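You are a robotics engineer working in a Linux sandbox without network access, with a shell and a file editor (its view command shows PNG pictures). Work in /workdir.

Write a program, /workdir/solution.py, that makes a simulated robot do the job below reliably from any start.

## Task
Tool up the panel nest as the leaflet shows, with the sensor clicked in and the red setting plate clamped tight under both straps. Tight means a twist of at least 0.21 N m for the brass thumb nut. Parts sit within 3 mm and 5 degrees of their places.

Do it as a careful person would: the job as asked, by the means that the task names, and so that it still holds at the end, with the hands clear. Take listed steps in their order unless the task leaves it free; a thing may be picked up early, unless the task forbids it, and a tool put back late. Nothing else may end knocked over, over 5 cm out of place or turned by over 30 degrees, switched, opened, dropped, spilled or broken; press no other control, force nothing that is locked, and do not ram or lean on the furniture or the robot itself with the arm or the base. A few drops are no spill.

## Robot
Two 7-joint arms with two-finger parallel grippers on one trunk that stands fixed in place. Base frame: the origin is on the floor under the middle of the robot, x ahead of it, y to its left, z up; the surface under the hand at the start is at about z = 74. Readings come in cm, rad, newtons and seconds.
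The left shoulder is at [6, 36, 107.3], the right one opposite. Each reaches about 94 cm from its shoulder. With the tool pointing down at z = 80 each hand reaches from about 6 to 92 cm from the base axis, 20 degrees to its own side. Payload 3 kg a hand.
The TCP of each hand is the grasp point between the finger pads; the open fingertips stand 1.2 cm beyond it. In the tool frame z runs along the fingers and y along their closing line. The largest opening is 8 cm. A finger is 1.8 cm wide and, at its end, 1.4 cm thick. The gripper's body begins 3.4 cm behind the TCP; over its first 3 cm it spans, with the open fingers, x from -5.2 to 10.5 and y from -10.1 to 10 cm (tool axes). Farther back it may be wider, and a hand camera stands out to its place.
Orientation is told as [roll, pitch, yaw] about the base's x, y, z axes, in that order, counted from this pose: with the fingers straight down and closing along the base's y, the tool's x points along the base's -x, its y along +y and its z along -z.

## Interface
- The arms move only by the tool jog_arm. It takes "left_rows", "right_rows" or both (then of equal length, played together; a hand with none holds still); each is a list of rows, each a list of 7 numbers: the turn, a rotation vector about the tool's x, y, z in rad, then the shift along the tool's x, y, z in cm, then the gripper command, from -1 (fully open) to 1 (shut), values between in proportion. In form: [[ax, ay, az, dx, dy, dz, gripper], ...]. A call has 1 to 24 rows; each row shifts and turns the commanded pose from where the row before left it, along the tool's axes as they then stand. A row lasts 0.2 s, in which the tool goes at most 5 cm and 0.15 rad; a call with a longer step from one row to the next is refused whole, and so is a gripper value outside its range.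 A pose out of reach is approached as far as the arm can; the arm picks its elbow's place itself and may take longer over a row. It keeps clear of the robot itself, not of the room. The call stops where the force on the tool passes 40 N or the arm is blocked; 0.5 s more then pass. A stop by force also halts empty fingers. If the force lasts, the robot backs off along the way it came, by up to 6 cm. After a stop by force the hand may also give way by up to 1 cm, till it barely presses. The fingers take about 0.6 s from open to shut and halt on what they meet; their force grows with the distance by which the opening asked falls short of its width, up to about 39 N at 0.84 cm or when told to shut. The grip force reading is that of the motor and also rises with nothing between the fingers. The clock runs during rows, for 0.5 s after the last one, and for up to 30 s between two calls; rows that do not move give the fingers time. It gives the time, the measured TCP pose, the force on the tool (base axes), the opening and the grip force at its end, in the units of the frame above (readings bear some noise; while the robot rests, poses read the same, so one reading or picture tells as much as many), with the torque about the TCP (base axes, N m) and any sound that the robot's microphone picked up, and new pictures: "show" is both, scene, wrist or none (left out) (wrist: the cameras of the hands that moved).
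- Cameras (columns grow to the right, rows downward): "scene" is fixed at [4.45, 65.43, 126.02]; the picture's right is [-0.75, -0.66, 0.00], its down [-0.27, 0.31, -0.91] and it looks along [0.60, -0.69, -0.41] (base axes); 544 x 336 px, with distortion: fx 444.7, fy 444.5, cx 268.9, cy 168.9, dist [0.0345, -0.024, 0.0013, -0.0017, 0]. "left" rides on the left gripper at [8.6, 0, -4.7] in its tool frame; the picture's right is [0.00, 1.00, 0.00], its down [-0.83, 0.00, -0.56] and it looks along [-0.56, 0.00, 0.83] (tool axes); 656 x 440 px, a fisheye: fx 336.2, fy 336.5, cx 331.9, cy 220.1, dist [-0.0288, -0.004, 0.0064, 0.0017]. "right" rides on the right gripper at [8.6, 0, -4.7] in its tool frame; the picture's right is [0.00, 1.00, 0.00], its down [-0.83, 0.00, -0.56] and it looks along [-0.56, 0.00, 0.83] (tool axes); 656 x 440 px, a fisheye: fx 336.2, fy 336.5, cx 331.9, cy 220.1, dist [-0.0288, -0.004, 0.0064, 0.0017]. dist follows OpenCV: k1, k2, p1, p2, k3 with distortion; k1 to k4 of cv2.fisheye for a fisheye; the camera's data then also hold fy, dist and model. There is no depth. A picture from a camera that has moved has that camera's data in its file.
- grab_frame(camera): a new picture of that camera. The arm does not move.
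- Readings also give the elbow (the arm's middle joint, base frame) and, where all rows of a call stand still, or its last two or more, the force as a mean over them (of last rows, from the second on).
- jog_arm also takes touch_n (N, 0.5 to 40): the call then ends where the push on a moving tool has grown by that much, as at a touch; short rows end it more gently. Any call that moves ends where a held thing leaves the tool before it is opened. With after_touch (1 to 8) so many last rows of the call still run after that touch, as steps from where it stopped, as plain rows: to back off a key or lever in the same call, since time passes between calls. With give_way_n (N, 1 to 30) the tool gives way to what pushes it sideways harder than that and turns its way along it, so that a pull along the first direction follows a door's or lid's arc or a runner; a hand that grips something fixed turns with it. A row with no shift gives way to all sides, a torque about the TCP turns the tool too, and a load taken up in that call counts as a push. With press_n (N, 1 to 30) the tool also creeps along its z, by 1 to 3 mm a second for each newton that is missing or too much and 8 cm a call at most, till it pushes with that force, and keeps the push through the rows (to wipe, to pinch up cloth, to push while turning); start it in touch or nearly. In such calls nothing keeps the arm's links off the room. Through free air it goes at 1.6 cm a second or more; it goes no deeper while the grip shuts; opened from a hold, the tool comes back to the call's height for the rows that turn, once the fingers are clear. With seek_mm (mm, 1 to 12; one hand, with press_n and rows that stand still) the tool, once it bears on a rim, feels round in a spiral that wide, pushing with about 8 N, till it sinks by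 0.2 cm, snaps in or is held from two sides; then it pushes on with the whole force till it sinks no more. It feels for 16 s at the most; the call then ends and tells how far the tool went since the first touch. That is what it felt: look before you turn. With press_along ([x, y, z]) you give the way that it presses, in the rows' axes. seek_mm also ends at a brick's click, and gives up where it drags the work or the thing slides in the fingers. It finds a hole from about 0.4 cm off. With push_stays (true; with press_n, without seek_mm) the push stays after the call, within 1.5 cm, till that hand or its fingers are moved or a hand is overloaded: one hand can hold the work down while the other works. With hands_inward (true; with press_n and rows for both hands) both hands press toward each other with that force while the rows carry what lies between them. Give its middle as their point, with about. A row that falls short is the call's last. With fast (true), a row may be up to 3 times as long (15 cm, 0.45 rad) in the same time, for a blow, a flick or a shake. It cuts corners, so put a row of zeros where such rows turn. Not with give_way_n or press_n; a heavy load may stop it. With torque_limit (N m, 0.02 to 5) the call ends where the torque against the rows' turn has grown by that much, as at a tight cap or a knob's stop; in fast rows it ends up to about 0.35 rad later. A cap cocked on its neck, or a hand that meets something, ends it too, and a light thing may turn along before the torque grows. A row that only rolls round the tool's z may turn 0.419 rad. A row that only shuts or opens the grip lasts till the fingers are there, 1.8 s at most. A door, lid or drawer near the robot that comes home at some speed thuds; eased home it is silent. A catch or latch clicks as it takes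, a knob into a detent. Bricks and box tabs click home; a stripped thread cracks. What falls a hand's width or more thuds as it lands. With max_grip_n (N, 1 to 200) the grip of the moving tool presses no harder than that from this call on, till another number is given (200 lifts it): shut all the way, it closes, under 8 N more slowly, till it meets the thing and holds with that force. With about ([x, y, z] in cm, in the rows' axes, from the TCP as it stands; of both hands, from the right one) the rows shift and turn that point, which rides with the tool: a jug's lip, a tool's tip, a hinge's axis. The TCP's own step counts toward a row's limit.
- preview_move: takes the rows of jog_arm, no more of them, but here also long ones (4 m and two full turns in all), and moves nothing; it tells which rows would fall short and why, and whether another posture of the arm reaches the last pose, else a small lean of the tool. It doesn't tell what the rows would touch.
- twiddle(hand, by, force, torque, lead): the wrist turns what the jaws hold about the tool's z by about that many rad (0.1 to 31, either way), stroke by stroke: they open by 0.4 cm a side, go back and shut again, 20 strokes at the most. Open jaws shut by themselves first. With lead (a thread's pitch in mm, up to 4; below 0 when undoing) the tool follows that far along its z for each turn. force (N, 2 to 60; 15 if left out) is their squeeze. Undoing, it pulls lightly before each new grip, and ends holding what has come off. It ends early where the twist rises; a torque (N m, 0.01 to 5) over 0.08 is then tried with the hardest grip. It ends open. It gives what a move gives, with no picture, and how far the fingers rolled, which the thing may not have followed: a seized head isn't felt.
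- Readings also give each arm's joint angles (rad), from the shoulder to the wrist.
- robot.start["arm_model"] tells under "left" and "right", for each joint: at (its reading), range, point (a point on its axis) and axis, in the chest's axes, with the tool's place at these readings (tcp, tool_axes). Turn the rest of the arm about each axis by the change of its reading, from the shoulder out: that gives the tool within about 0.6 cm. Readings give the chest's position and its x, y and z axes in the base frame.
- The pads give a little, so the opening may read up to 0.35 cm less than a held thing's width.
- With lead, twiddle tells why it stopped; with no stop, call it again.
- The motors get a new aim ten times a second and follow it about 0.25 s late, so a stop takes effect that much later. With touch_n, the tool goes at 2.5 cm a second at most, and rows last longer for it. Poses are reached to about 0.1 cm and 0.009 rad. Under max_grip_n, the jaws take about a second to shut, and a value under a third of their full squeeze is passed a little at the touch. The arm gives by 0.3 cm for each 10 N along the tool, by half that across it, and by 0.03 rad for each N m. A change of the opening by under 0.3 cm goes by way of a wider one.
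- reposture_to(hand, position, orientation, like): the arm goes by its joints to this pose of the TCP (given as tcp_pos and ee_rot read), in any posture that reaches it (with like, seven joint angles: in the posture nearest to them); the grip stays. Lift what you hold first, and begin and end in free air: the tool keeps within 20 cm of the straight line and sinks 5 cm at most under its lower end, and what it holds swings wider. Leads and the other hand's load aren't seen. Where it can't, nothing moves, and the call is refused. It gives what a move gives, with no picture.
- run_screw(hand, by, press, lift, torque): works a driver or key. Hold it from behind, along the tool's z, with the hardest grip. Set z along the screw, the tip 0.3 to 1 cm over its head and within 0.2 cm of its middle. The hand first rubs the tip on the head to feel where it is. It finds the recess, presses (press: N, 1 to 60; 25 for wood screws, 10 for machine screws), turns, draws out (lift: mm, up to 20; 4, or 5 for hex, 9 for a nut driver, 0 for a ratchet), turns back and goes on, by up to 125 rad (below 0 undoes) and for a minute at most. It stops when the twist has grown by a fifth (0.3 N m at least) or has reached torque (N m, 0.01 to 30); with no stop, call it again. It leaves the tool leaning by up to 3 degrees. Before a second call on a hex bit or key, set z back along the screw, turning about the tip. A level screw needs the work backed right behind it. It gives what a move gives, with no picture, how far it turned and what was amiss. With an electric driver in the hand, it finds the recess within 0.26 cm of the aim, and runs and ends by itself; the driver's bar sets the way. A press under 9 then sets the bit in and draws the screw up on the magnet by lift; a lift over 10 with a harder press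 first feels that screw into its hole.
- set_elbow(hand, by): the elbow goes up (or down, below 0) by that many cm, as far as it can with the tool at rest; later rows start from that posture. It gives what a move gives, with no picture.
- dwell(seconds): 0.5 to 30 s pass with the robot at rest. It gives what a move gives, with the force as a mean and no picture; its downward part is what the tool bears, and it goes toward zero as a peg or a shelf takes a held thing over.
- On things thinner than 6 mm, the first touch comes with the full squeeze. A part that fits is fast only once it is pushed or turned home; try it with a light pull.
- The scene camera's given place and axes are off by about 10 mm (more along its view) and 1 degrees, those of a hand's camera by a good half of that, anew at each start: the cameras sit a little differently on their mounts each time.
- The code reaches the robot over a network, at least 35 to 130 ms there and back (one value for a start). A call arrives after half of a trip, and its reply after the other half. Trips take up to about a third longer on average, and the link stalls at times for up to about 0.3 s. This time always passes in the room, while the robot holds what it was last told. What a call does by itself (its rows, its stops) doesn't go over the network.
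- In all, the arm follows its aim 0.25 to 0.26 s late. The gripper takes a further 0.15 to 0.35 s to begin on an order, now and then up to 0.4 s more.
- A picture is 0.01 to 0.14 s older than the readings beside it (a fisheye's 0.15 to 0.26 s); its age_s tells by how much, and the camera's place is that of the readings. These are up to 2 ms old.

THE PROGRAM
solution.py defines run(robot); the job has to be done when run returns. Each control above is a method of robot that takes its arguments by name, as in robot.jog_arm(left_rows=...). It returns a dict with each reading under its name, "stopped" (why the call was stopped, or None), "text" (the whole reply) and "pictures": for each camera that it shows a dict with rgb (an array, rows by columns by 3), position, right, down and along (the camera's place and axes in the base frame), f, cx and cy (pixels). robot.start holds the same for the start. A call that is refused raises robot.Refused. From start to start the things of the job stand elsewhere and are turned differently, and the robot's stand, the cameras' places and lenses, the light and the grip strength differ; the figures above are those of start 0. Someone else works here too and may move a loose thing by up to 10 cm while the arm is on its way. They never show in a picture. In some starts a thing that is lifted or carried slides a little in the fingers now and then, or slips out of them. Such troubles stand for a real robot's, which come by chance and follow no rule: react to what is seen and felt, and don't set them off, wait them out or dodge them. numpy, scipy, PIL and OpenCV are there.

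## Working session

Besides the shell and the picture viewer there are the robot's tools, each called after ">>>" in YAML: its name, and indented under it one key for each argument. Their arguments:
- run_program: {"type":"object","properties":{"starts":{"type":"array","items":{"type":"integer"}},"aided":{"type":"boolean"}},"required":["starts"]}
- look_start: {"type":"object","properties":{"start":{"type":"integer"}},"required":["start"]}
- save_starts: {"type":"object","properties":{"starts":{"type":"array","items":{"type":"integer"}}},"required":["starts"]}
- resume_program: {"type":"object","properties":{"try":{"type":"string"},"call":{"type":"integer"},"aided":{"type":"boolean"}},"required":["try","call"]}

Start 0 reads:
time_s: 0.0
left_tcp_pos: [55.31, 16.89, 105.53]
left_ee_rot: [0.0, 0.0, 0.0]
left_force: [0.2, -0.7, -0.7]
left_moment: [-0.02, -0.01, -0.01]
left_opening: 8.01
left_gripper_force: 0.1
left_joint angles: [0.26, -0.04, 0.108, 2.159, 0.005, 1.023, 0.367]
left_elbow: [12.72, 33.14, 139.24]
right_tcp_pos: [55.3, -32.9, 106.24]
right_ee_rot: [0.0, 0.0, 0.0]
right_force: [-0.1, -0.2, -0.1]
right_moment: [0.0, -0.01, -0.03]
right_opening: 8.0
right_gripper_force: 0.0
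right_joint angles: [0.0, -0.148, 0.061, 2.264, 0.01, 1.026, 0.054]
right_elbow: [9.5, -35.74, 139.62]
chest position: [0.01, -0.01, 107.3]
chest axes: [[1.0, 0.0, 0.0], [0.0, 1.0, 0.0], [0.0, 0.0, 1.0]]
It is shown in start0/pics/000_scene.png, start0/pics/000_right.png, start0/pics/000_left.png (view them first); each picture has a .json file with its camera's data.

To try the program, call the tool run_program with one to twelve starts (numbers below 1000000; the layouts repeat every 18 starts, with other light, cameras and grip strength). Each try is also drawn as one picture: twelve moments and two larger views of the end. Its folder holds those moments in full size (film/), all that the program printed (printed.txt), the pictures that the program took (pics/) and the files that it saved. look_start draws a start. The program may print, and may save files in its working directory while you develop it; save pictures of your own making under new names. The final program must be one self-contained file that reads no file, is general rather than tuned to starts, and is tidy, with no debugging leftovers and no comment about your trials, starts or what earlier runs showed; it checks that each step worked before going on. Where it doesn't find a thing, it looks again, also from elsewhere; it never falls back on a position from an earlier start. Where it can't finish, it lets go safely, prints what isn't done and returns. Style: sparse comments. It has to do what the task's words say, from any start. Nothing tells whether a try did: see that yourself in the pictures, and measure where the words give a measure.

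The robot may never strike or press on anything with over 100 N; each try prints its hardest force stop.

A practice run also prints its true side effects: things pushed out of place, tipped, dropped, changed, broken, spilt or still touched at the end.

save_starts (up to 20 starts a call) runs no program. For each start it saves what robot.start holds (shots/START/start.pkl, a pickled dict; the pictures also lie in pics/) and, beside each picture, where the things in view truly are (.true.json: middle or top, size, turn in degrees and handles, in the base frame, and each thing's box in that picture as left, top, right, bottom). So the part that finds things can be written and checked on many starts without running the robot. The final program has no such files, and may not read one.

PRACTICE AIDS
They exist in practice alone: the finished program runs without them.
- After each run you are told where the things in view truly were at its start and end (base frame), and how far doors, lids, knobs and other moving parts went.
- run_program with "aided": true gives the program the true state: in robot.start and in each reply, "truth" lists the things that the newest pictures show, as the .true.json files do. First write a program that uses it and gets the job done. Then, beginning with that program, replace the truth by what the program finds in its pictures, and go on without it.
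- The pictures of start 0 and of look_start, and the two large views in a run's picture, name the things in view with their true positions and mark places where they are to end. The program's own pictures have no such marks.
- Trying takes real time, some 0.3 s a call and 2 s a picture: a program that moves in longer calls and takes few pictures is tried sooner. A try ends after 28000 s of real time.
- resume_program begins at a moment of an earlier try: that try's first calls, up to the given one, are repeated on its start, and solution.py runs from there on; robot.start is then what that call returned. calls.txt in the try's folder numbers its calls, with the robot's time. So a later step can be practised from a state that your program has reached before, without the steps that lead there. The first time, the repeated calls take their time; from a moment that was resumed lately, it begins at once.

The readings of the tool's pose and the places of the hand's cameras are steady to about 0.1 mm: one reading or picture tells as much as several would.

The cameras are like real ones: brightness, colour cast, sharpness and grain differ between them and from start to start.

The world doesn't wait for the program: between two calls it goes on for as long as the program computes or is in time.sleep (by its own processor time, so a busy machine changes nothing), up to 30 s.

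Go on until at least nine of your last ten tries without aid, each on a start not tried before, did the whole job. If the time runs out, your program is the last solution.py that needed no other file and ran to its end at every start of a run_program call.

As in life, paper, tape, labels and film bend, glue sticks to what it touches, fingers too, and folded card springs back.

```bash
cd /workdir; ls -laR . | head -50; cat start0/pics/*.json; nproc; free -g
```

```text
.:
total 16
drwxr-xr-x  4 agent agent 4096 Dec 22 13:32 .
drwxr-xr-x 22 root  root  4096 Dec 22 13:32 ..
drwxr-xr-x  2 agent agent 4096 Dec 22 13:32 pics
drwxr-xr-x  3 agent agent 4096 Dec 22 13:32 start0

./pics:
total 8
drwxr-xr-x 2 agent agent 4096 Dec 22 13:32 .
drwxr-xr-x 4 agent agent 4096 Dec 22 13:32 ..

./start0:
total 12
drwxr-xr-x 3 agent agent 4096 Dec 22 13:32 .
drwxr-xr-x 4 agent agent 4096 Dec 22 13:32 ..
drwxr-xr-x 2 agent agent 4096 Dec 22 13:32 pics

./start0/pics:
total 944
drwxr-xr-x 2 agent agent   4096 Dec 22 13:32 .
drwxr-xr-x 3 agent agent   4096 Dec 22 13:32 ..
-rw-r--r-- 1 agent agent    266 Jan  1  1970 000_left.json
-rw-r--r-- 1 agent agent 348118 Jan  1  1970 000_left.png
-rw-r--r-- 1 agent agent    268 Jan  1  1970 000_right.json
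-rw-r--r-- 1 agent agent 347470 Jan  1  1970 000_right.png
-rw-r--r-- 1 agent agent    273 Jan  1  1970 000_scene.json
-rw-r--r-- 1 agent agent 249490 Jan  1  1970 000_scene.png
{"position": [46.71, 16.9, 110.25], "right": [0.0001, 1.0, 0.0005], "down": [0.8271, -0.0004, 0.562], "along": [0.562, 0.0003, -0.8271], "f": 336.2, "cx": 331.9, "cy": 220.1, "fy": 336.5, "dist": [-0.0288, -0.004, 0.0064, 0.0017], "model": "fisheye", "age_s": 0.238}{"position": [46.69, -32.96, 110.88], "right": [-0.0003, 1.0, 0.0004], "down": [0.8272, -0.0, 0.5619], "along": [0.5619, 0.0004, -0.8272], "f": 336.2, "cx": 331.9, "cy": 220.1, "fy": 336.5, "dist": [-0.0288, -0.004, 0.0064, 0.0017], "model": "fisheye", "age_s": 0.225}{"position": [4.45, 65.43, 126.02], "right": [-0.7526, -0.6585, 0.0], "down": [-0.2707, 0.3094, -0.9116], "along": [0.6003, -0.686, -0.4111], "f": 444.7, "cx": 268.9, "cy": 168.9, "fy": 444.5, "dist": [0.0345, -0.024, 0.0013, -0.0017, 0], "model": "radial", "age_s": 0.025}2
               total        used        free      shared  buff/cache   available
Mem:               3           0           3           0           0           3
Swap:              0           0           0
```

View /workdir/start0/pics/000_scene.png

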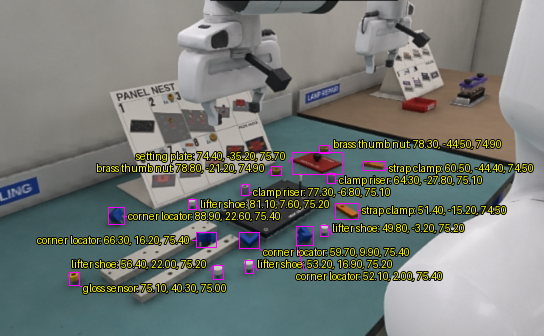

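View /workdir/start0/pics/000_right.png

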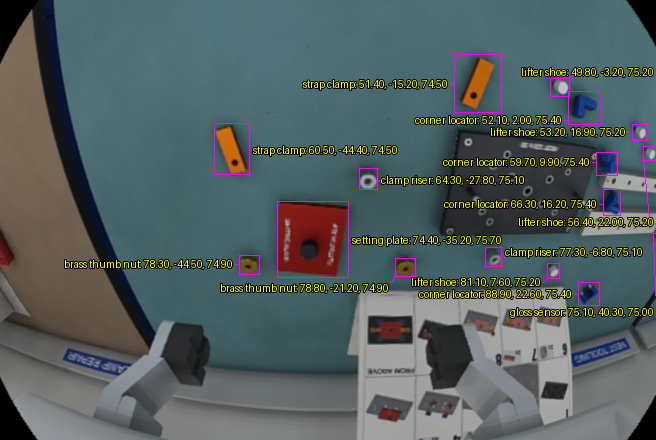

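View /workdir/start0/pics/000_left.png

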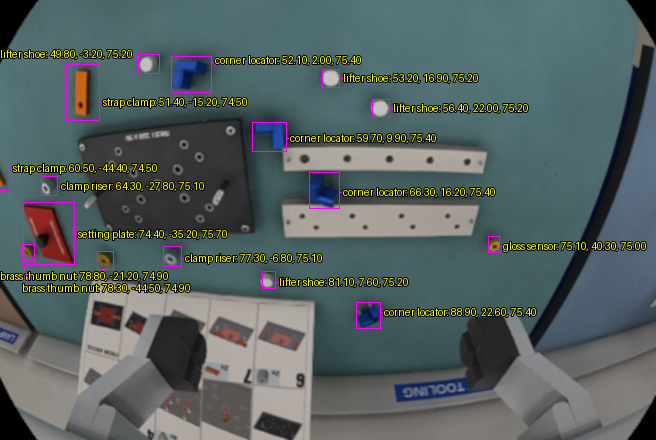

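>>> save_starts:
  starts: [0,1,2,3,4,5,6,7,8,9,10,11,12,13,14,15,16,17]

```text
shots/0: start.pkl, pics/000_scene.true.json, pics/000_right.true.json, pics/000_left.true.json
shots/1: start.pkl, pics/000_scene.true.json, pics/000_right.true.json, pics/000_left.true.json
shots/2: start.pkl, pics/000_scene.true.json, pics/000_right.true.json, pics/000_left.true.json
shots/3: start.pkl, pics/000_scene.true.json, pics/000_right.true.json, pics/000_left.true.json
shots/4: start.pkl, pics/000_scene.true.json, pics/000_right.true.json, pics/000_left.true.json
shots/5: start.pkl, pics/000_scene.true.json, pics/000_right.true.json, pics/000_left.true.json
shots/6: start.pkl, pics/000_scene.true.json, pics/000_right.true.json, pics/000_left.true.json
shots/7: start.pkl, pics/000_scene.true.json, pics/000_right.true.json, pics/000_left.true.json
shots/8: start.pkl, pics/000_scene.true.json, pics/000_right.true.json, pics/000_left.true.json
shots/9: start.pkl, pics/000_scene.true.json, pics/000_right.true.json, pics/000_left.true.json
shots/10: start.pkl, pics/000_scene.true.json, pics/000_right.true.json, pics/000_left.true.json
shots/11: start.pkl, pics/000_scene.true.json, pics/000_right.true.json, pics/000_left.true.json
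shots/12: start.pkl, pics/000_scene.true.json, pics/000_right.true.json, pics/000_left.true.json
shots/13: start.pkl, pics/000_scene.true.json, pics/000_right.true.json, pics/000_left.true.json
shots/14: start.pkl, pics/000_scene.true.json, pics/000_right.true.json, pics/000_left.true.json
shots/15: start.pkl, pics/000_scene.true.json, pics/000_right.true.json, pics/000_left.true.json
shots/16: start.pkl, pics/000_scene.true.json, pics/000_right.true.json, pics/000_left.true.json
shots/17: start.pkl, pics/000_scene.true.json, pics/000_right.true.json, pics/000_left.true.json
```

```bash
cd /workdir; ls shots/0 shots/0/pics; cat shots/0/pics/000_scene.true.json; echo; python3 -c "
import pickle
d=pickle.load(open('shots/0/start.pkl','rb'))
for k,v in d.items():
    if k=='pictures':
        for c,p in v.items(): print(c,{a:(b.shape if a=='rgb' else b) for a,b in p.items()})
    else: print(k,repr(v))
"; python3 -V; pip list 2>/dev/null
```

```text
shots/0:
pics
start.pkl

shots/0/pics:
000_left.json
000_left.png
000_left.true.json
000_right.json
000_right.png
000_right.true.json
000_scene.json
000_scene.png
000_scene.true.json
{"time_s": 0.0, "things": [{"name": "lifter shoe", "centre": [56.4, 22.0, 75.2], "size": [1.7, 1.7, 2.3], "yaw": 165.0, "tilt": 0, "foot_top_z": [74.0, 76.3], "box": [213, 265, 223, 279]}, {"name": "corner locator", "centre": [66.3, 16.2, 75.4], "size": [3.0, 3.0, 3.0], "yaw": -98.0, "tilt": 28, "foot_top_z": [73.1, 77.8], "box": [196, 232, 216, 247]}, {"name": "lifter shoe", "centre": [53.2, 16.9, 75.2], "size": [1.7, 1.7, 2.3], "yaw": 135.0, "tilt": 0, "foot_top_z": [74.0, 76.3], "box": [245, 260, 253, 273]}, {"name": "corner locator", "centre": [59.7, 9.9, 75.4], "size": [3.0, 3.0, 3.0], "yaw": 85.0, "tilt": 28, "foot_top_z": [73.1, 77.8], "box":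 [239, 232, 259, 248]}, {"name": "lifter shoe", "centre": [49.8, -3.2, 75.2], "size": [1.7, 1.7, 2.3], "yaw": 96.0, "tilt": 0, "foot_top_z": [74.0, 76.3], "box": [320, 225, 328, 236]}, {"name": "corner locator", "centre": [88.9, 22.6, 75.4], "size": [3.0, 3.0, 3.0], "yaw": 1.0, "tilt": 28, "foot_top_z": [73.1, 77.8], "box": [108, 207, 124, 224]}, {"name": "lifter shoe", "centre": [81.1, 7.6, 75.2], "size": [1.7, 1.7, 2.3], "yaw": -16.0, "tilt": 0, "foot_top_z": [74.0, 76.3], "box": [188, 199, 196, 209]}, {"name": "corner locator", "centre": [52.1, 2.0, 75.4], "size": [3.0, 3.0, 3.0], "yaw": 167.0, "tilt": 28, "foot_top_z": [73.1, 77.8], "box": [296, 226, 313, 245]}, {"name": "setting plate", "centre": [74.4, -35.2, 75.7], "size": [12.0, 9.0, 3.3], "yaw": -6.0, "tilt": 0, "foot_top_z": [74.0, 77.3], "box": [292, 152, 342, 174]}, {"name": "clamp riser", "centre": [64.3, -27.8, 75.1], "size": [2.0, 2.0, 2.1], "yaw": -135.0, "tilt": 0, "foot_top_z": [74.0, 76.1], "box": [327, 173, 335, 183]}, {"name": "strap clamp", "centre": [51.4, -15.2, 74.5], "size": [6.0, 2.0, 1.0], "yaw": -16.0, "tilt": 0, "foot_top_z": [74.0, 75.0], "box": [335, 203, 358, 219]}, {"name": "clamp riser", "centre": [77.3, -6.8, 75.1], "size": [2.0, 2.0, 2.1], "yaw": 163.0, "tilt": 0, "foot_top_z": [74.0, 76.1], "box": [241, 184, 249, 195]}, {"name": "strap clamp", "centre": [60.5, -44.4, 74.5], "size": [6.0, 2.0, 1.0], "yaw": 13.0, "tilt": 0, "foot_top_z": [74.0, 75.0], "box": [363, 161, 385, 170]}, {"name": "gloss sensor", "centre": [75.1, 40.3, 75.0], "size": [1.6, 1.6, 2.0], "yaw": -154.0, "tilt": 0, "foot_top_z": [74.0, 76.0], "box": [69, 272, 79, 285]}, {"name": "brass thumb nut", "centre": [78.8, -21.2, 74.9], "size": [2.8, 2.8, 1.8], "yaw": 123.0, "tilt": 0, "foot_top_z": [74.0, 75.8], "box": [271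, 166, 281, 175]}, {"name": "brass thumb nut", "centre": [78.3, -44.5, 74.9], "size": [2.8, 2.8, 1.8], "yaw": -71.0, "tilt": 0, "foot_top_z": [74.0, 75.8], "box": [319, 145, 329, 153]}]}
stopped None
text 'time_s: 0.0\nleft_tcp_pos: [55.31, 16.89, 105.53]\nleft_ee_rot: [0.0, 0.0, 0.0]\nleft_force: [0.2, -0.7, -0.7]\nleft_moment: [-0.02, -0.01, -0.01]\nleft_opening: 8.01\nleft_gripper_force: 0.1\nleft_joint angles: [0.26, -0.04, 0.108, 2.159, 0.005, 1.023, 0.367]\nleft_elbow: [12.72, 33.14, 139.24]\nright_tcp_pos: [55.3, -32.9, 106.24]\nright_ee_rot: [0.0, 0.0, 0.0]\nright_force: [-0.1, -0.2, -0.1]\nright_moment: [0.0, -0.01, -0.03]\nright_opening: 8.0\nright_gripper_force: 0.0\nright_joint angles: [0.0, -0.148, 0.061, 2.264, 0.01, 1.026, 0.054]\nright_elbow: [9.5, -35.74, 139.62]\nchest position: [0.01, -0.01, 107.3]\nchest axes: [[1.0, 0.0, 0.0], [0.0, 1.0, 0.0], [0.0, 0.0, 1.0]]'
time_s 0.0
left_tcp_pos [55.31, 16.89, 105.53]
left_ee_rot [0.0, 0.0, 0.0]
left_force [0.2, -0.7, -0.7]
left_moment [-0.02, -0.01, -0.01]
left_opening 8.01
left_gripper_force 0.1
left_joint angles [0.26, -0.04, 0.108, 2.159, 0.005, 1.023, 0.367]
left_elbow [12.72, 33.14, 139.24]
right_tcp_pos [55.3, -32.9, 106.24]
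right_ee_rot [0.0, 0.0, 0.0]
right_force [-0.1, -0.2, -0.1]
right_moment [0.0, -0.01, -0.03]
right_opening 8.0
right_gripper_force 0.0
right_joint angles [0.0, -0.148, 0.061, 2.264, 0.01, 1.026, 0.054]
right_elbow [9.5, -35.74, 139.62]
chest position [0.01, -0.01, 107.3]
chest axes [[1.0, 0.0, 0.0], [0.0, 1.0, 0.0], [0.0, 0.0, 1.0]]
scene {'position': array([  4.45,  65.43, 126.02]), 'right': array([-0.7526, -0.6585,  0.    ]), 'down': array([-0.2707,  0.3094, -0.9116]), 'along': array([ 0.6003, -0.686 , -0.4111]), 'f': 444.7, 'cx': 268.9, 'cy': 168.9, 'fy': 444.5, 'dist': array([ 0.0345, -0.024 ,  0.0013, -0.0017,  0.    ]), 'model': 'radial', 'age_s': 0.025, 'rgb': (336, 544, 3)}
right {'position': array([ 46.69, -32.96, 110.88]), 'right': array([-3.e-04,  1.e+00,  4.e-04]), 'down': array([ 0.8272, -0.    ,  0.5619]), 'along': array([ 5.619e-01,  4.000e-04, -8.272e-01]), 'f': 336.2, 'cx': 331.9, 'cy': 220.1, 'fy': 336.5, 'dist': array([-0.0288, -0.004 ,  0.0064,  0.0017]), 'model': 'fisheye', 'age_s': 0.225, 'rgb': (440, 656, 3)}
left {'position': array([ 46.71,  16.9 , 110.25]), 'right': array([1.e-04, 1.e+00, 5.e-04]), 'down': array([ 8.271e-01, -4.000e-04,  5.620e-01]), 'along': array([ 5.620e-01,  3.000e-04, -8.271e-01]), 'f': 336.2, 'cx': 331.9, 'cy': 220.1, 'fy': 336.5, 'dist': array([-0.0288, -0.004 ,  0.0064,  0.0017]), 'model': 'fisheye', 'age_s': 0.238, 'rgb': (440, 656, 3)}
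arm_model {'left': {'at': [0.26058, -0.03962, 0.10821, 2.15845, 0.00489, 1.02241, 0.36617], 'range': [[-2.86234, 2.86234], [-1.72788, 1.72788], [-2.86234, 2.86234], [0.10472, 3.03687], [-2.86234, 2.86234], [-0.57596, 3.12414], [-3.64774, 2.07694]], 'point': [[6.0, 36.0, 0.0], [6.0, 36.0, 0.0], [4.79, 36.32, 31.58], [12.48, 33.35, 31.9], [47.08, 20.04, 18.92], [47.08, 20.04, 18.92], [55.3, 16.89, 8.22]], 'axis': [[0.0, 0.0, -1.0], [0.2577, 0.9662, 0.0], [0.0382, -0.0102, -0.9992], [0.3605, 0.9328, 0.0043], [-0.7968, 0.3055, 0.5213], [0.3581, 0.9337, 0.0001], [0.0, -0.0001, 1.0]], 'slides': [False, False, False, False, False, False, False], 'tcp': [55.3, 16.89, -1.78], 'tool_axes': [[-1.0, 0.0001, 0.0], [0.0001, 1.0, 0.0001], [0.0, 0.0001, -1.0]]}, 'right': {'at': [0.00052, -0.14888, 0.06039, 2.26387, 0.01047, 1.02625, 0.05463], 'range': [[-2.86234, 2.86234], [-1.72788, 1.72788], [-2.86234, 2.86234], [0.10472, 3.03687], [-2.86234, 2.86234], [-0.57596, 3.12414], [-3.64774, 2.07694]], 'point': [[6.0, -36.0, 0.0], [6.0, -36.0, 0.0], [1.31, -36.0, 31.25], [9.46, -35.5, 32.47], [46.52, -33.38, 19.64], [46.52, -33.38, 19.64], [55.3, -32.9, 8.94]], 'axis': [[0.0, 0.0, 1.0], [-0.0005, 1.0, 0.0], [-0.1483, -0.0001, 0.9889], [-0.0602, 0.9982, -0.009], [0.8541, 0.0468, -0.518], [-0.0548, 0.9985, 0.0], [0.0, 0.0, -1.0]], 'slides': [False, False, False, False, False, False, False], 'tcp': [55.3, -32.9, -1.06], 'tool_axes': [[-1.0, -0.0001, 0.0], [-0.0001, 1.0, 0.0], [0.0, 0.0, -1.0]]}}
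Python 3.13.15
```

```bash
cd /workdir; python3 -c "
import numpy, scipy, cv2, PIL; print(numpy.__version__, scipy.__version__, cv2.__version__, PIL.__version__)
import importlib
for m in ['matplotlib','torch','sklearn','numba','skimage','mujoco']:
    try: importlib.import_module(m); print(m,'ok')
    except Exception as e: print(m,'no')
"; which gcc g++ cc; python3 -c "
import cv2, numpy as np
for k in range(2):
    ims=[]
    for s in range(k*9,k*9+9):
        im=cv2.imread(f'shots/{s}/pics/000_scene.png'); cv2.putText(im,str(s),(10,30),0,1,(0,255,255),2); ims.append(im)
    cv2.imwrite(f'pics/scenes{k}.png',np.vstack([np.hstack(ims[i*3:i*3+3]) for i in range(3)]))
"
```

```text
2.3.5 1.16.1 4.12.0 12.3.0
matplotlib no
torch no
sklearn no
numba no
skimage no
mujoco okwhich: no gcc in (/usr/local/sbin:/usr/local/bin:/usr/sbin:/usr/bin:/sbin:/bin)
which: no g++ in (/usr/local/sbin:/usr/local/bin:/usr/sbin:/usr/bin:/sbin:/bin)
which: no cc in (/usr/local/sbin:/usr/local/bin:/usr/sbin:/usr/bin:/sbin:/bin)
```

View /workdir/pics/scenes0.png

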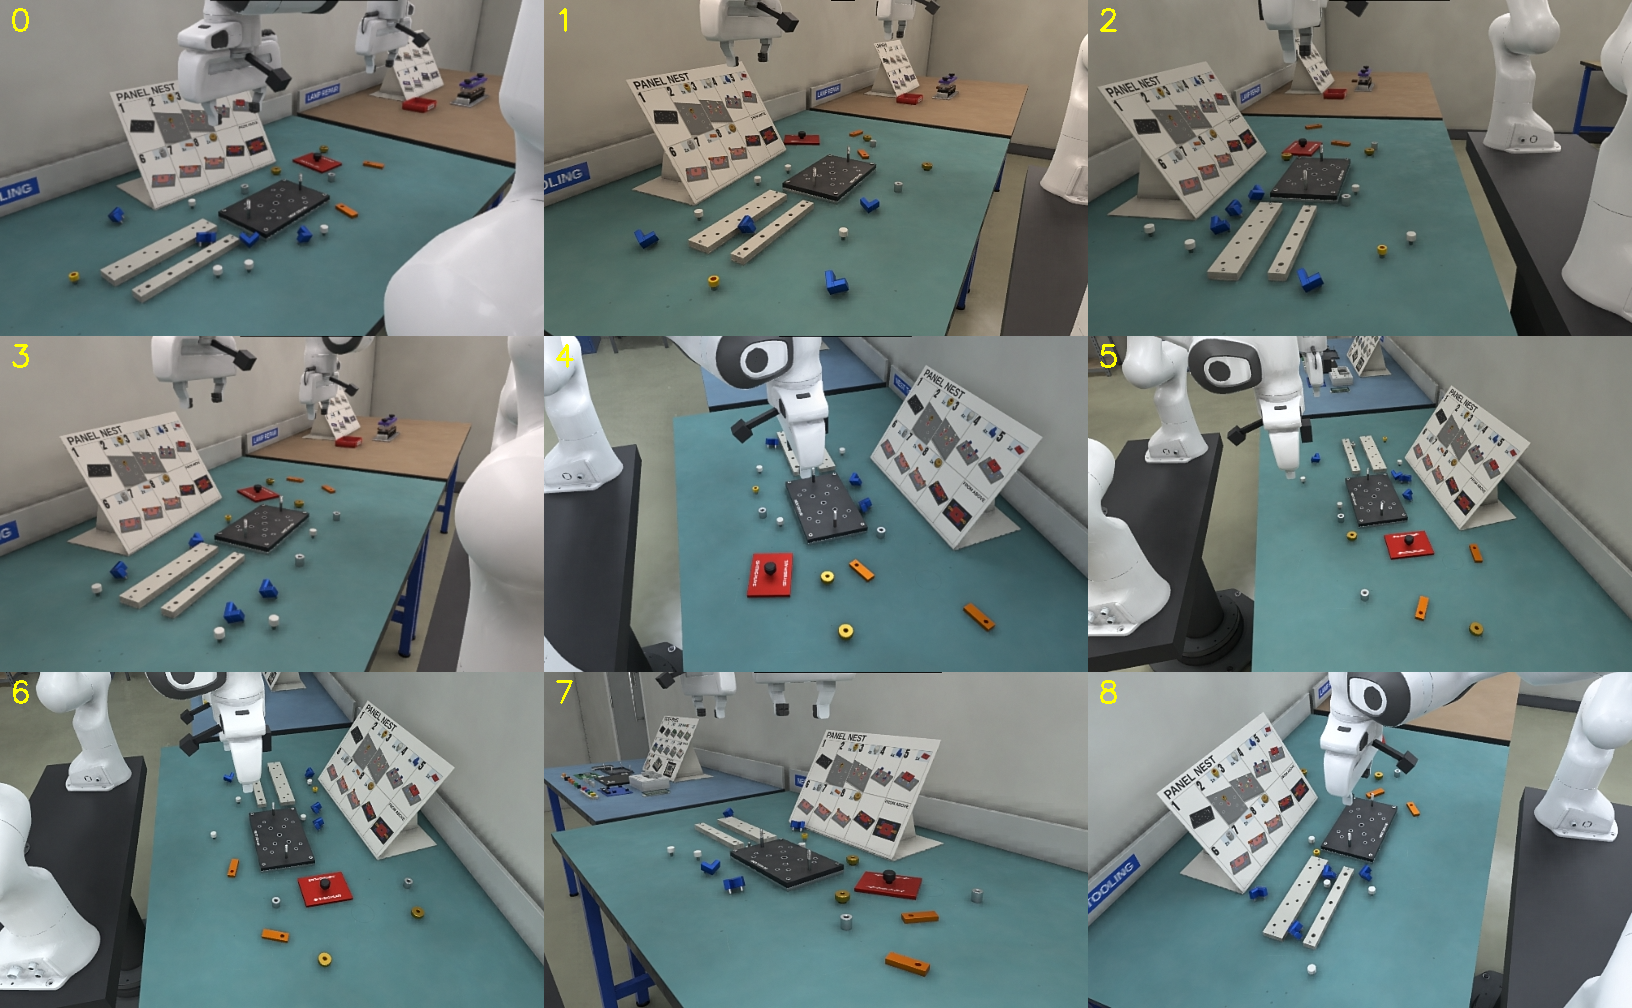

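View /workdir/pics/scenes1.png

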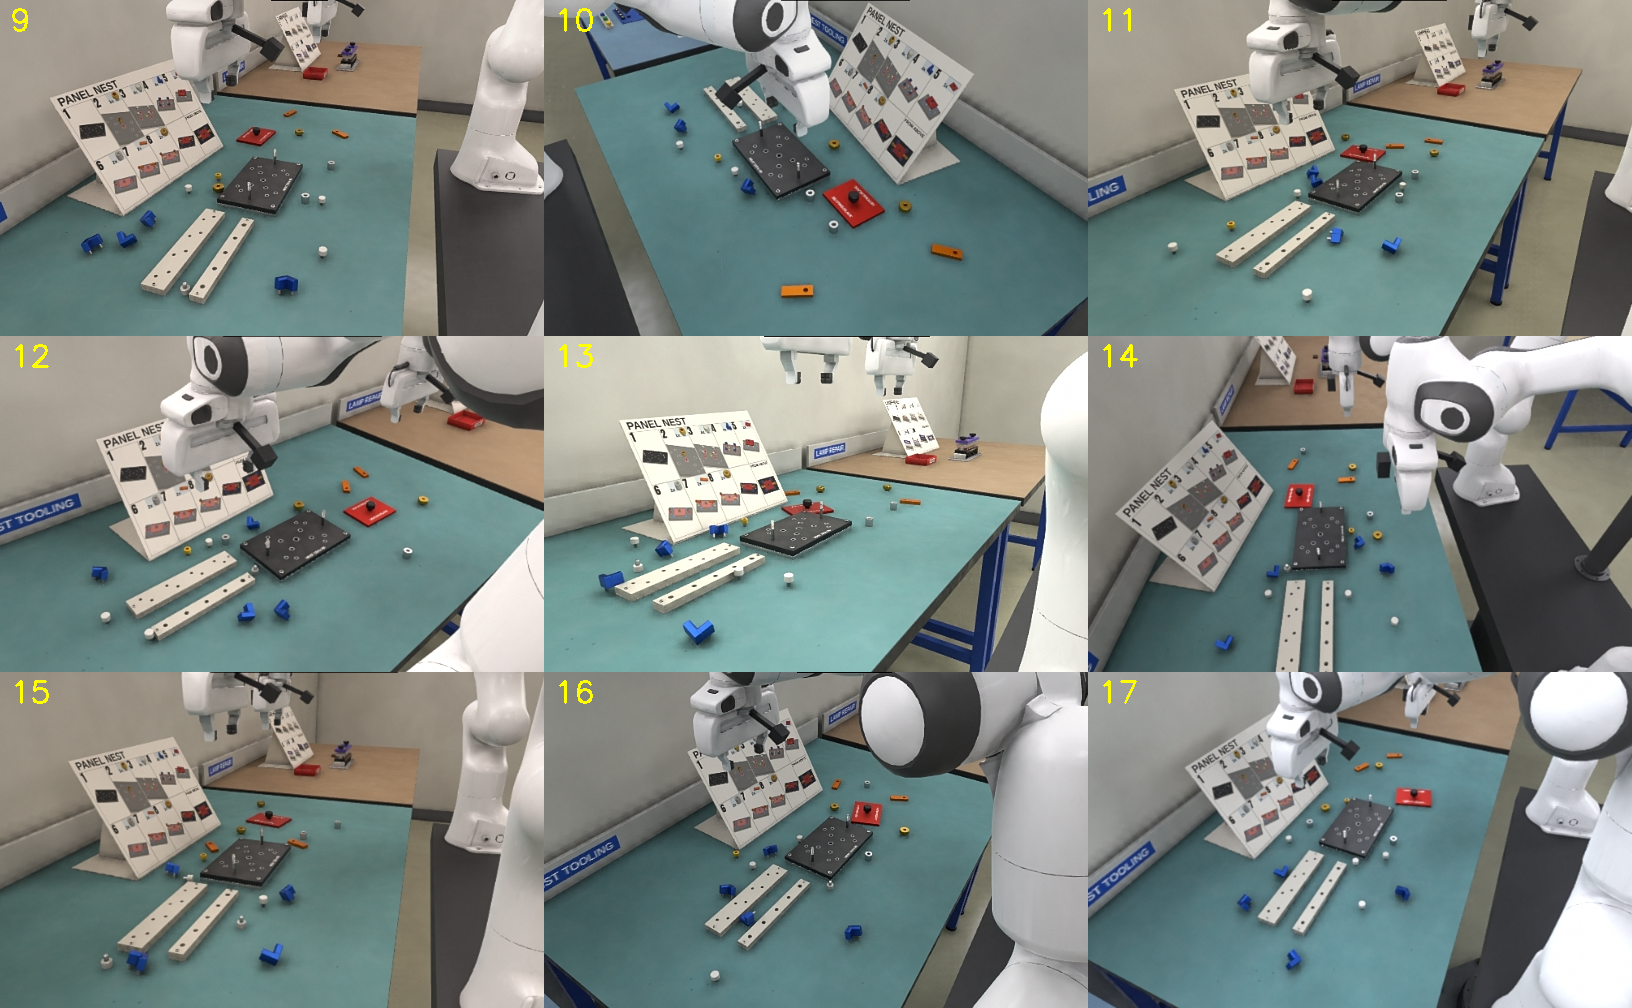

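```bash
cd /workdir; cat > truth.py <<'E'
import json,glob
def truth(s):
    out={}
    for c in ['scene','left','right']:
        for t in json.load(open(f'shots/{s}/pics/000_{c}.true.json'))['things']:
            out[(t['name'],tuple(t.get('centre',t.get('top',[]))))]=t
    return [out[k] for k in sorted(out)]
E
python3 -c "
from truth import *
import pickle
for s in range(18):
    T=truth(s)
    d=pickle.load(open(f'shots/{s}/start.pkl','rb'))
    print('==',s,len(T),d['left_tcp_pos'],d['right_tcp_pos'],d['chest position'])
    last=None
    for t in T:
        if t['name']!=last: print(('\n' if last else '')+'  '+t['name'].split()[-1],end=' '); last=t['name']
        print('(%.0f,%.0f,%.1f y%.0f%s)'%(*t['centre'],t['yaw'],' t%d'%t['tilt'] if t['tilt'] else ''),end=' ')
    print()
" | tr '\n' ' ' | sed 's/==/\n==/g'
```

```text
== 0 16 [55.31, 16.89, 105.53] [55.3, -32.9, 106.24] [0.01, -0.01, 107.3]   nut (78,-44,74.9 y-71) (79,-21,74.9 y123)    riser (64,-28,75.1 y-135) (77,-7,75.1 y163)    locator (52,2,75.4 y167 t28) (60,10,75.4 y85 t28) (66,16,75.4 y-98 t28) (89,23,75.4 y1 t28)    sensor (75,40,75.0 y-154)    shoe (50,-3,75.2 y96) (53,17,75.2 y135) (56,22,75.2 y165) (81,8,75.2 y-16)    plate (74,-35,75.7 y-6)    clamp (51,-15,74.5 y-16) (60,-44,74.5 y13)  
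== 1 16 [68.29, 11.39, 106.03] [54.53, -34.05, 109.31] [0.0, -0.01, 107.28]   nut (41,-30,74.9 y-110) (65,-46,74.9 y-25)    riser (43,-12,75.1 y58) (61,-41,75.1 y162)    locator (40,28,75.4 y27 t28) (45,1,75.4 y56 t28) (62,21,75.4 y0 t28) (75,34,75.4 y62 t28)    sensor (56,38,75.0 y11)    shoe (45,15,75.2 y3) (72,-8,75.2 y127) (74,23,75.2 y-166) (74,3,75.2 y110)    plate (84,-34,75.7 y-149)    clamp (60,-31,74.5 y129) (71,-51,74.5 y79)  
== 2 16 [55.36, 27.87, 107.75] [61.73, -14.26, 110.83] [0.02, 0.03, 107.32]   nut (48,-22,74.9 y113) (71,-15,74.9 y177)    riser (47,-27,75.1 y62) (50,12,75.1 y166)    locator (52,41,75.4 y23 t28) (71,12,75.4 y132 t28) (72,19,75.4 y-26 t28) (72,26,75.4 y11 t28)    sensor (42,32,75.0 y116)    shoe (37,28,75.2 y-23) (49,7,75.2 y-12) (75,34,75.2 y-38) (85,29,75.2 y-101)    plate (69,-25,75.7 y-95)    clamp (58,-30,74.5 y-19) (71,-50,74.5 y-147)  
== 3 16 [59.5, 13.82, 109.99] [55.9, -34.9, 101.3] [-0.01, 0.0, 107.3]   nut (59,-29,74.9 y85) (77,-45,74.9 y-14)    riser (44,3,75.1 y-30) (46,-25,75.1 y76)    locator (44,16,75.4 y3 t28) (46,26,75.4 y15 t28) (71,6,75.4 y150 t28) (75,24,75.4 y-5 t28)    sensor (71,-10,75.0 y-42)    shoe (39,25,75.2 y117) (46,32,75.2 y-125) (47,-11,75.2 y66) (74,31,75.2 y-34)    plate (75,-34,75.7 y-29)    clamp (56,-48,74.5 y140) (71,-52,74.5 y178)  
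== 4 16 [60.64, 32.8, 102.01] [54.87, -18.25, 103.45] [-0.0, 0.0, 107.3]   nut (58,-37,74.9 y-146) (59,-24,74.9 y14)    riser (49,2,75.1 y38) (75,-14,75.1 y-121)    locator (58,34,75.4 y17 t28) (69,48,75.4 y-119 t28) (75,-4,75.4 y83 t28) (77,7,75.4 y131 t28)    sensor (49,12,75.0 y173)    shoe (52,21,75.2 y56) (53,-3,75.2 y-39) (71,46,75.1 y165 t180) (78,23,75.2 y-124)    plate (47,-19,75.7 y74)    clamp (67,-23,74.5 y112) (84,-41,74.5 y-73)  
== 5 16 [55.4, 9.93, 105.54] [45.71, -31.9, 105.91] [-0.0, 0.0, 107.3]   nut (60,-26,74.9 y-126) (81,-60,74.9 y133)    riser (58,-17,75.1 y-165) (59,-46,75.1 y-16)    locator (54,18,75.4 y-84 t28) (81,1,75.4 y-171 t28) (82,-11,75.4 y111 t28) (83,-2,75.4 y25 t28)    sensor (83,27,75.0 y63)    shoe (48,5,75.2 y2) (58,-12,75.2 y116) (70,26,75.1 y-127 t180) (84,9,75.2 y-1)    plate (75,-32,75.7 y177)    clamp (72,-52,74.5 y-121) (92,-38,74.5 y79)  
== 6 16 [48.18, 5.76, 100.34] [49.77, -27.1, 109.48] [-0.01, 0.01, 107.29]   nut (62,-50,74.9 y-89) (87,-43,74.9 y-70)    riser (54,-33,75.1 y141) (89,-34,75.1 y151)    locator (48,25,75.4 y-118 t28) (73,-7,75.4 y89 t28) (74,0,75.4 y98 t28) (77,21,75.4 y-74 t28)    sensor (77,11,75.0 y171)    shoe (41,-6,75.2 y-130) (50,10,75.2 y-1) (69,-3,75.2 y-45) (76,16,75.2 y-122)    plate (68,-31,75.7 y1)    clamp (45,-19,74.5 y-107) (53,-42,74.5 y-23)  
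== 7 16 [58.16, 12.33, 107.76] [51.55, -31.09, 109.61] [0.01, 0.01, 107.3]   nut (63,-27,74.9 y129) (77,-14,74.9 y-99)    riser (57,-35,75.1 y122) (83,-43,75.1 y-125)    locator (50,-10,75.4 y32 t28) (50,2,75.4 y-155 t28) (75,40,75.4 y100 t28) (83,15,75.4 y-15 t28)    sensor (79,6,75.0 y30)    shoe (48,18,75.2 y165) (51,11,75.2 y162) (64,9,75.1 y10 t180) (73,-0,75.2 y-103)    plate (75,-28,75.7 y122)    clamp (56,-49,74.5 y-70) (69,-41,74.5 y150)  
== 8 16 [53.15, 12.03, 106.15] [58.33, -36.78, 111.14] [-0.0, 0.01, 107.31]   nut (64,-37,74.9 y-96) (89,-30,74.9 y38)    riser (58,-41,75.1 y-161) (60,-51,75.1 y149)    locator (52,7,75.4 y-27 t28) (61,28,75.4 y-25 t28) (61,10,75.4 y3 t28) (75,22,75.4 y-103 t28)    sensor (68,4,75.0 y6)    shoe (50,12,75.2 y64) (54,36,75.2 y-101) (61,14,75.2 y-55) (71,0,75.2 y4)    plate (76,-61,75.7 y-154)    clamp (48,-24,74.5 y-54) (62,-28,74.5 y51)  
== 9 16 [57.95, 15.25, 108.61] [52.56, -36.83, 108.52] [0.0, 0.0, 107.29]   nut (60,-45,74.9 y-151) (70,-4,74.9 y-44)    riser (45,-26,75.1 y-67) (48,-6,75.1 y157)    locator (43,23,75.4 y-126 t28) (78,14,75.4 y-21 t28) (79,21,75.4 y42 t28) (84,25,75.4 y-63 t28)    sensor (72,-9,75.0 y-120)    shoe (39,12,75.2 y124) (44,-6,75.2 y-171) (60,29,75.1 y-33 t180) (77,-1,75.2 y-72)    plate (73,-39,75.7 y85)    clamp (47,-50,74.5 y-36) (68,-63,74.5 y71)  
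== 10 16 [48.43, 37.48, 103.03] [51.04, -11.45, 105.59] [0.0, -0.01, 107.31]   nut (75,7,74.9 y-150) (76,-20,74.9 y98)    riser (59,-16,75.1 y140) (60,-5,75.1 y-161)    locator (44,36,75.4 y116 t28) (45,46,75.4 y-173 t28) (49,4,75.4 y115 t28) (74,30,75.4 y89 t28)    sensor (47,18,75.0 y-32)    shoe (41,28,75.2 y-120) (48,11,75.2 y92) (62,37,75.2 y-155) (73,34,75.1 y-78 t180)    plate (67,-12,75.7 y-90)    clamp (44,-25,74.5 y-31) (75,-34,74.5 y-50)  
== 11 16 [62.88, 24.92, 105.0] [46.74, -31.49, 108.65] [-0.0, -0.01, 107.3]   nut (60,-36,74.9 y-19) (92,-34,74.9 y-66)    riser (57,-4,75.1 y107) (59,-18,75.1 y-37)    locator (50,15,75.4 y92 t28) (62,18,74.8 y-70 t90) (80,-0,75.4 y32 t28) (85,-4,75.4 y143 t28)    sensor (84,27,75.0 y114)    shoe (56,36,75.2 y33) (59,-10,75.2 y-39) (80,8,75.2 y-174) (88,39,75.2 y-29)    plate (80,-25,75.7 y-174)    clamp (65,-47,74.5 y11) (74,-36,74.5 y30)  
== 12 16 [51.71, 26.13, 107.72] [53.65, -29.32, 103.97] [0.01, -0.0, 107.31]   nut (50,-42,74.9 y55) (71,-12,74.9 y59)    riser (40,-18,75.1 y-123) (72,13,75.1 y52)    locator (45,18,75.4 y-1 t28) (50,24,75.4 y156 t28) (73,3,75.4 y42 t28) (80,42,75.4 y-110 t28)    sensor (74,23,75.0 y63)    shoe (58,42,75.2 y-52) (59,14,75.1 y31 t180) (67,46,75.2 y147) (73,17,75.2 y-154)    plate (57,-26,75.7 y88)    clamp (70,-31,74.5 y136) (73,-42,74.5 y163)  
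== 13 16 [48.75, 23.23, 110.17] [53.31, -15.98, 107.29] [-0.01, 0.01, 107.29]   nut (67,-48,74.9 y132) (84,-33,74.9 y172)    riser (55,-12,75.1 y124) (56,-28,75.1 y180)    locator (51,47,75.4 y77 t28) (75,46,75.7 y80 t11) (80,16,75.4 y-88 t28) (80,30,75.4 y10 t28)    sensor (80,7,75.0 y-164)    shoe (51,27,75.2 y132) (60,30,75.2 y103) (79,38,75.1 y-173 t180) (90,32,75.2 y-87)    plate (75,-13,75.7 y62)    clamp (55,-37,74.5 y17) (90,-24,74.5 y-124)  
== 14 16 [40.81, 4.56, 109.27] [50.68, -38.24, 106.73] [-0.01, 0.01, 107.31]   nut (43,-14,74.9 y18) (49,-50,74.9 y37)    riser (44,-23,75.1 y1) (68,-62,75.1 y32)    locator (41,-1,75.4 y-152 t28) (49,-11,75.4 y123 t28) (73,-2,75.4 y88 t28) (81,17,75.4 y65 t28)    sensor (50,-16,75.0 y-6)    shoe (41,14,75.2 y1) (52,6,75.2 y-48) (69,-4,75.1 y-178 t180) (73,5,75.2 y80)    plate (68,-35,75.7 y-93)    clamp (51,-43,74.5 y-176) (72,-54,74.5 y-109)  
== 15 16 [57.08, 19.88, 109.34] [60.58, -19.66, 106.6] [0.0, -0.01, 107.32]   nut (70,-20,74.9 y33) (74,-49,74.9 y57)    riser (44,-35,75.1 y13) (52,-22,75.1 y42)    locator (42,36,75.4 y90 t28) (45,14,75.4 y-40 t28) (62,45,75.4 y-159 t28) (75,12,75.4 y-156 t28)    sensor (72,2,75.0 y-147)    shoe (50,19,75.2 y146) (51,27,75.1 y-127 t180) (67,46,75.1 y173 t180) (70,13,74.8 y103 t90)    plate (66,-34,75.7 y-11)    clamp (52,-17,74.5 y-27) (73,-7,74.5 y-47)  
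== 16 16 [66.93, 14.0, 110.93] [51.22, -28.28, 110.99] [-0.01, -0.01, 107.28]   nut (45,-28,74.9 y-95) (70,-28,74.9 y15)    riser (49,-12,75.1 y-52) (68,-48,75.1 y-82)    locator (39,15,75.4 y-80 t28) (62,24,75.5 y-16 t90) (71,21,75.4 y-117 t28) (72,2,75.4 y-75 t28)    sensor (80,8,75.0 y-158)    shoe (52,4,75.1 y12 t180) (57,40,75.2 y-154) (69,-7,75.2 y26) (73,10,75.2 y87)    plate (60,-32,75.7 y112)    clamp (55,-46,74.5 y-151) (78,-43,74.5 y-74)  
== 17 16 [61.29, 16.2, 107.42] [51.07, -30.28, 101.63] [0.01, 0.01, 107.29]   nut (67,-40,74.9 y-162) (74,-9,74.9 y78)    riser (48,-3,75.1 y81) (74,0,75.1 y-35)    locator (39,15,75.4 y-158 t28) (55,43,75.4 y157 t28) (72,21,75.4 y92 t28) (73,34,75.4 y-22 t28)    sensor (69,-15,75.0 y-138)    shoe (47,23,75.2 y172) (47,4,75.2 y114) (54,10,75.2 y156) (76,9,75.2 y-52)    plate (49,-27,75.7 y16)    clamp (65,-50,74.5 y-154) (73,-38,74.5 y65)  
```

>>> look_start:
  start: 15

```text
time_s: 0.0
left_tcp_pos: [57.08, 19.88, 109.34]
left_ee_rot: [0.0, 0.0, 0.0]
left_force: [-0.4, -0.3, -0.6]
left_moment: [0.02, 0.0, -0.02]
left_opening: 8.01
left_gripper_force: 0.0
left_joint angles: [0.216, -0.052, 0.087, 2.072, 0.005, 1.122, 0.302]
left_elbow: [12.05, 33.87, 139.43]
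right_tcp_pos: [60.58, -19.66, 106.6]
right_ee_rot: [0.0, 0.0, 0.0]
right_force: [0.3, 0.0, 0.4]
right_moment: [0.02, -0.02, 0.03]
right_opening: 8.02
right_gripper_force: 0.0
right_joint angles: [0.204, 0.072, 0.089, 1.993, -0.007, 1.077, 0.297]
right_elbow: [16.27, -32.99, 138.27]
chest position: [0.0, -0.01, 107.32]
chest axes: [[1.0, 0.0, 0.0], [0.0, 1.0, 0.0], [0.0, 0.0, 1.0]]
pictures: runs/002_start15/pics/000_scene.png, runs/002_start15/pics/000_right.png, runs/002_start15/pics/000_left.png
```

View /workdir/runs/002_start15/pics/000_left.png

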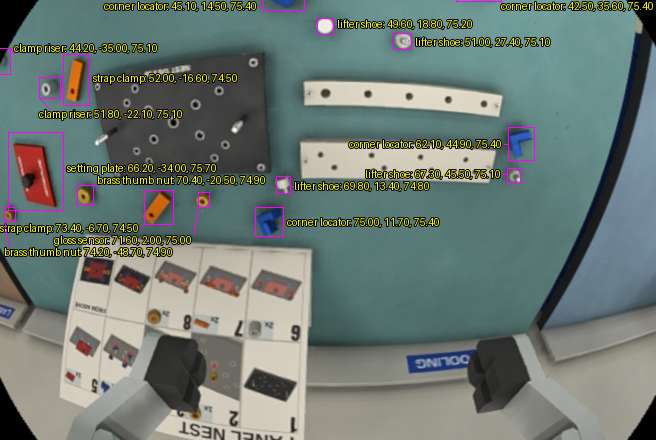

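```bash
mkdir -p /workdir/dev; cd /workdir; cat > dev/base0.py <<'E'
import numpy as np, cv2, pickle, time
from scipy.spatial.transform import Rotation as Rot
np.set_printoptions(precision=3, suppress=True, linewidth=200)
DOWN = np.diag([-1.0, 1.0, -1.0])
CAM_AT = np.array([8.6, 0, -4.7])
def rv(v): return Rot.from_rotvec(np.asarray(v, float)).as_matrix()
def rz(a): return rv([0, 0, a])
def ry(a): return rv([0, a, 0])
def rx(a): return rv([a, 0, 0])
def unit(v):
    v = np.asarray(v, float); return v / np.linalg.norm(v, axis=-1, keepdims=True)

class View:
    def __init__(s, p):
        s.rgb = p.get('rgb'); s.p = np.array(p['position'], float)
        s.R = np.array([p['right'], p['down'], p['along']], float).T
        s.f = np.array([p['f'], p.get('fy', p['f'])]); s.c = np.array([p['cx'], p['cy']]); s.k = np.array(p['dist']); s.model = p['model']
    def project(s, P):
        q = (np.asarray(P, float) - s.p) @ s.R
        if s.model != 'fisheye':
            x = q[..., :2] / q[..., 2:]; r2 = (x**2).sum(-1, keepdims=True)
            return x * (1 + s.k[0]*r2 + s.k[1]*r2**2) * s.f + s.c
        r = np.hypot(q[..., 0], q[..., 1]) + 1e-12
        t = np.arctan2(r, q[..., 2]); t2 = t*t
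        d = t * (1 + t2*(s.k[0] + t2*(s.k[1] + t2*(s.k[2] + t2*s.k[3]))))
        return q[..., :2] * (d / r)[..., None] * s.f + s.c
    def rays(s, uv):
        x = (np.asarray(uv, float) - s.c) / s.f
        d = np.linalg.norm(x, axis=-1) + 1e-12
        if s.model != 'fisheye':
            r2 = (d*d)[..., None]; x = x / (1 + s.k[0]*r2 + s.k[1]*r2**2)
            return unit(np.concatenate([x, np.ones_like(x[..., :1])], -1)) @ s.R.T
        t = d.copy()
        for _ in range(6):
            t2 = t*t; t = d / (1 + t2*(s.k[0] + t2*(s.k[1] + t2*(s.k[2] + t2*s.k[3]))))
        return np.concatenate([x * (np.sin(t)/d)[..., None], np.cos(t)[..., None]], -1) @ s.R.T
    def on_plane(s, uv, z):
        r = s.rays(uv); return s.p + r * ((z - s.p[2]) / r[..., 2])[..., None]

class Arm:
    def __init__(s, robot, side):
        s.robot, s.side, s.grip = robot, side, -1.0
        s.take(robot.start)
    def take(s, r):
        s.last = r
        s.p = np.array(r[s.side + '_tcp_pos'], float)
        s.R = Rot.from_euler('xyz', r[s.side + '_ee_rot']).as_matrix() @ DOWN
        s.F = np.array(r[s.side + '_force']); s.M = np.array(r[s.side + '_moment']); s.open = r[s.side + '_opening']
        s.q = np.array(r[s.side + '_joint angles'])
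        return r
    def jog(s, rows, **kw):
        return s.take(s.robot.jog_arm(**{s.side + '_rows': [[float(x) for x in r] for r in rows]}, **kw))
    def rows(s, p, R, step=4.5, turn=0.14):
        d = np.asarray(p, float) - s.p; w = Rot.from_matrix(s.R.T @ R).as_rotvec()
        n = max(1, int(np.ceil(max(np.linalg.norm(d)/step, np.linalg.norm(w)/turn))))
        return [[*(w/n), *((s.R @ rv(w*i/n)).T @ d/n), s.grip] for i in range(n)]
    def go(s, p, R=None, step=4.5, **kw):
        R = s.R if R is None else R
        rows = s.rows(p, R, step)
        for i in range(0, len(rows), 24):
            r = s.jog(rows[i:i+24], **kw)
            if r['stopped']: print('stopped', r['stopped']); break
        return r
    def jaws(s, w, n=1, **kw):
        s.grip = float(np.clip(1 - w/4, -1, 1))
        return s.jog([[0]*6 + [s.grip]]*n, **kw)
    def look(s):
        r = s.robot.grab_frame(camera=s.side)
        return r
E
python3 -c "
exec(open('dev/base0.py').read())
d=pickle.load(open('shots/0/start.pkl','rb'))
v=View(d['pictures']['left'])
print(v.on_plane(np.array([[90,293],[313,300]]),74))
print(v.on_plane(np.array([[80,135],[243,118],[255,231],[105,235]]),75.2))
print(v.on_plane(np.array([[283,147],[487,153],[285,236],[470,234]]),75.2))
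s=View(d['pictures']['scene'])
print(s.on_plane(np.array([[152,208],[275,165]]),74))
"

```

```text
[[ 89.334 -32.578  74.   ]
 [ 86.739  13.895  74.   ]]
[[ 56.607 -17.159  75.2  ]
 [ 56.965   7.143  75.2  ]
 [ 72.252   6.802  75.2  ]
 [ 73.357 -18.974  75.2  ]]
[[60.611 11.425 75.2  ]
 [60.724 35.688 75.2  ]
 [73.045 10.755 75.2  ]
 [72.863 36.065 75.2  ]]
[[ 86.427  13.93   74.   ]
 [ 80.893 -24.614  74.   ]]
```

```bash
cd /workdir; cat > dev/e1.py <<'E'
def run(robot):
    L = Arm(robot, 'left'); Rr = Arm(robot, 'right')
    Rr.go([45, -50, 106])
    R = ry(-0.4) @ DOWN
    for p in ([70, -5, 103], [77, 6, 102], [77, -6, 102], [77,-18,102], [73,-18,92], [73,-6,92], [73,6,92]):
        r = L.go(p, R, show='wrist')
        print(p, L.p, Rot.from_matrix(L.R @ R.T).as_rotvec())
    print(r['text']); print({k: v for k, v in r.items() if k not in ('text', 'pictures')})
    R = ry(0.595) @ DOWN
    L.go([60,6,100], DOWN)
    for p in ([70, -5, 88], [70, -5, 83]):
        r = L.go(p, R, show='wrist')
        print(p, L.p, Rot.from_matrix(L.R @ R.T).as_rotvec(), L.q)
    L.go([70,-5,92], R)
    L.go([70,23,86], R, show='wrist')
    r = robot.grab_frame(camera='left'); print(r['text'], r.keys())
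    r = robot.preview_move(left_rows=[[0,0,0,0,0,-5,-1],[0,0,3,0,0,0,-1],[0,0,0,0,100,0,-1]]); print(r)
E
cat dev/base0.py dev/e1.py > solution.py
```

```text
(no output)
```

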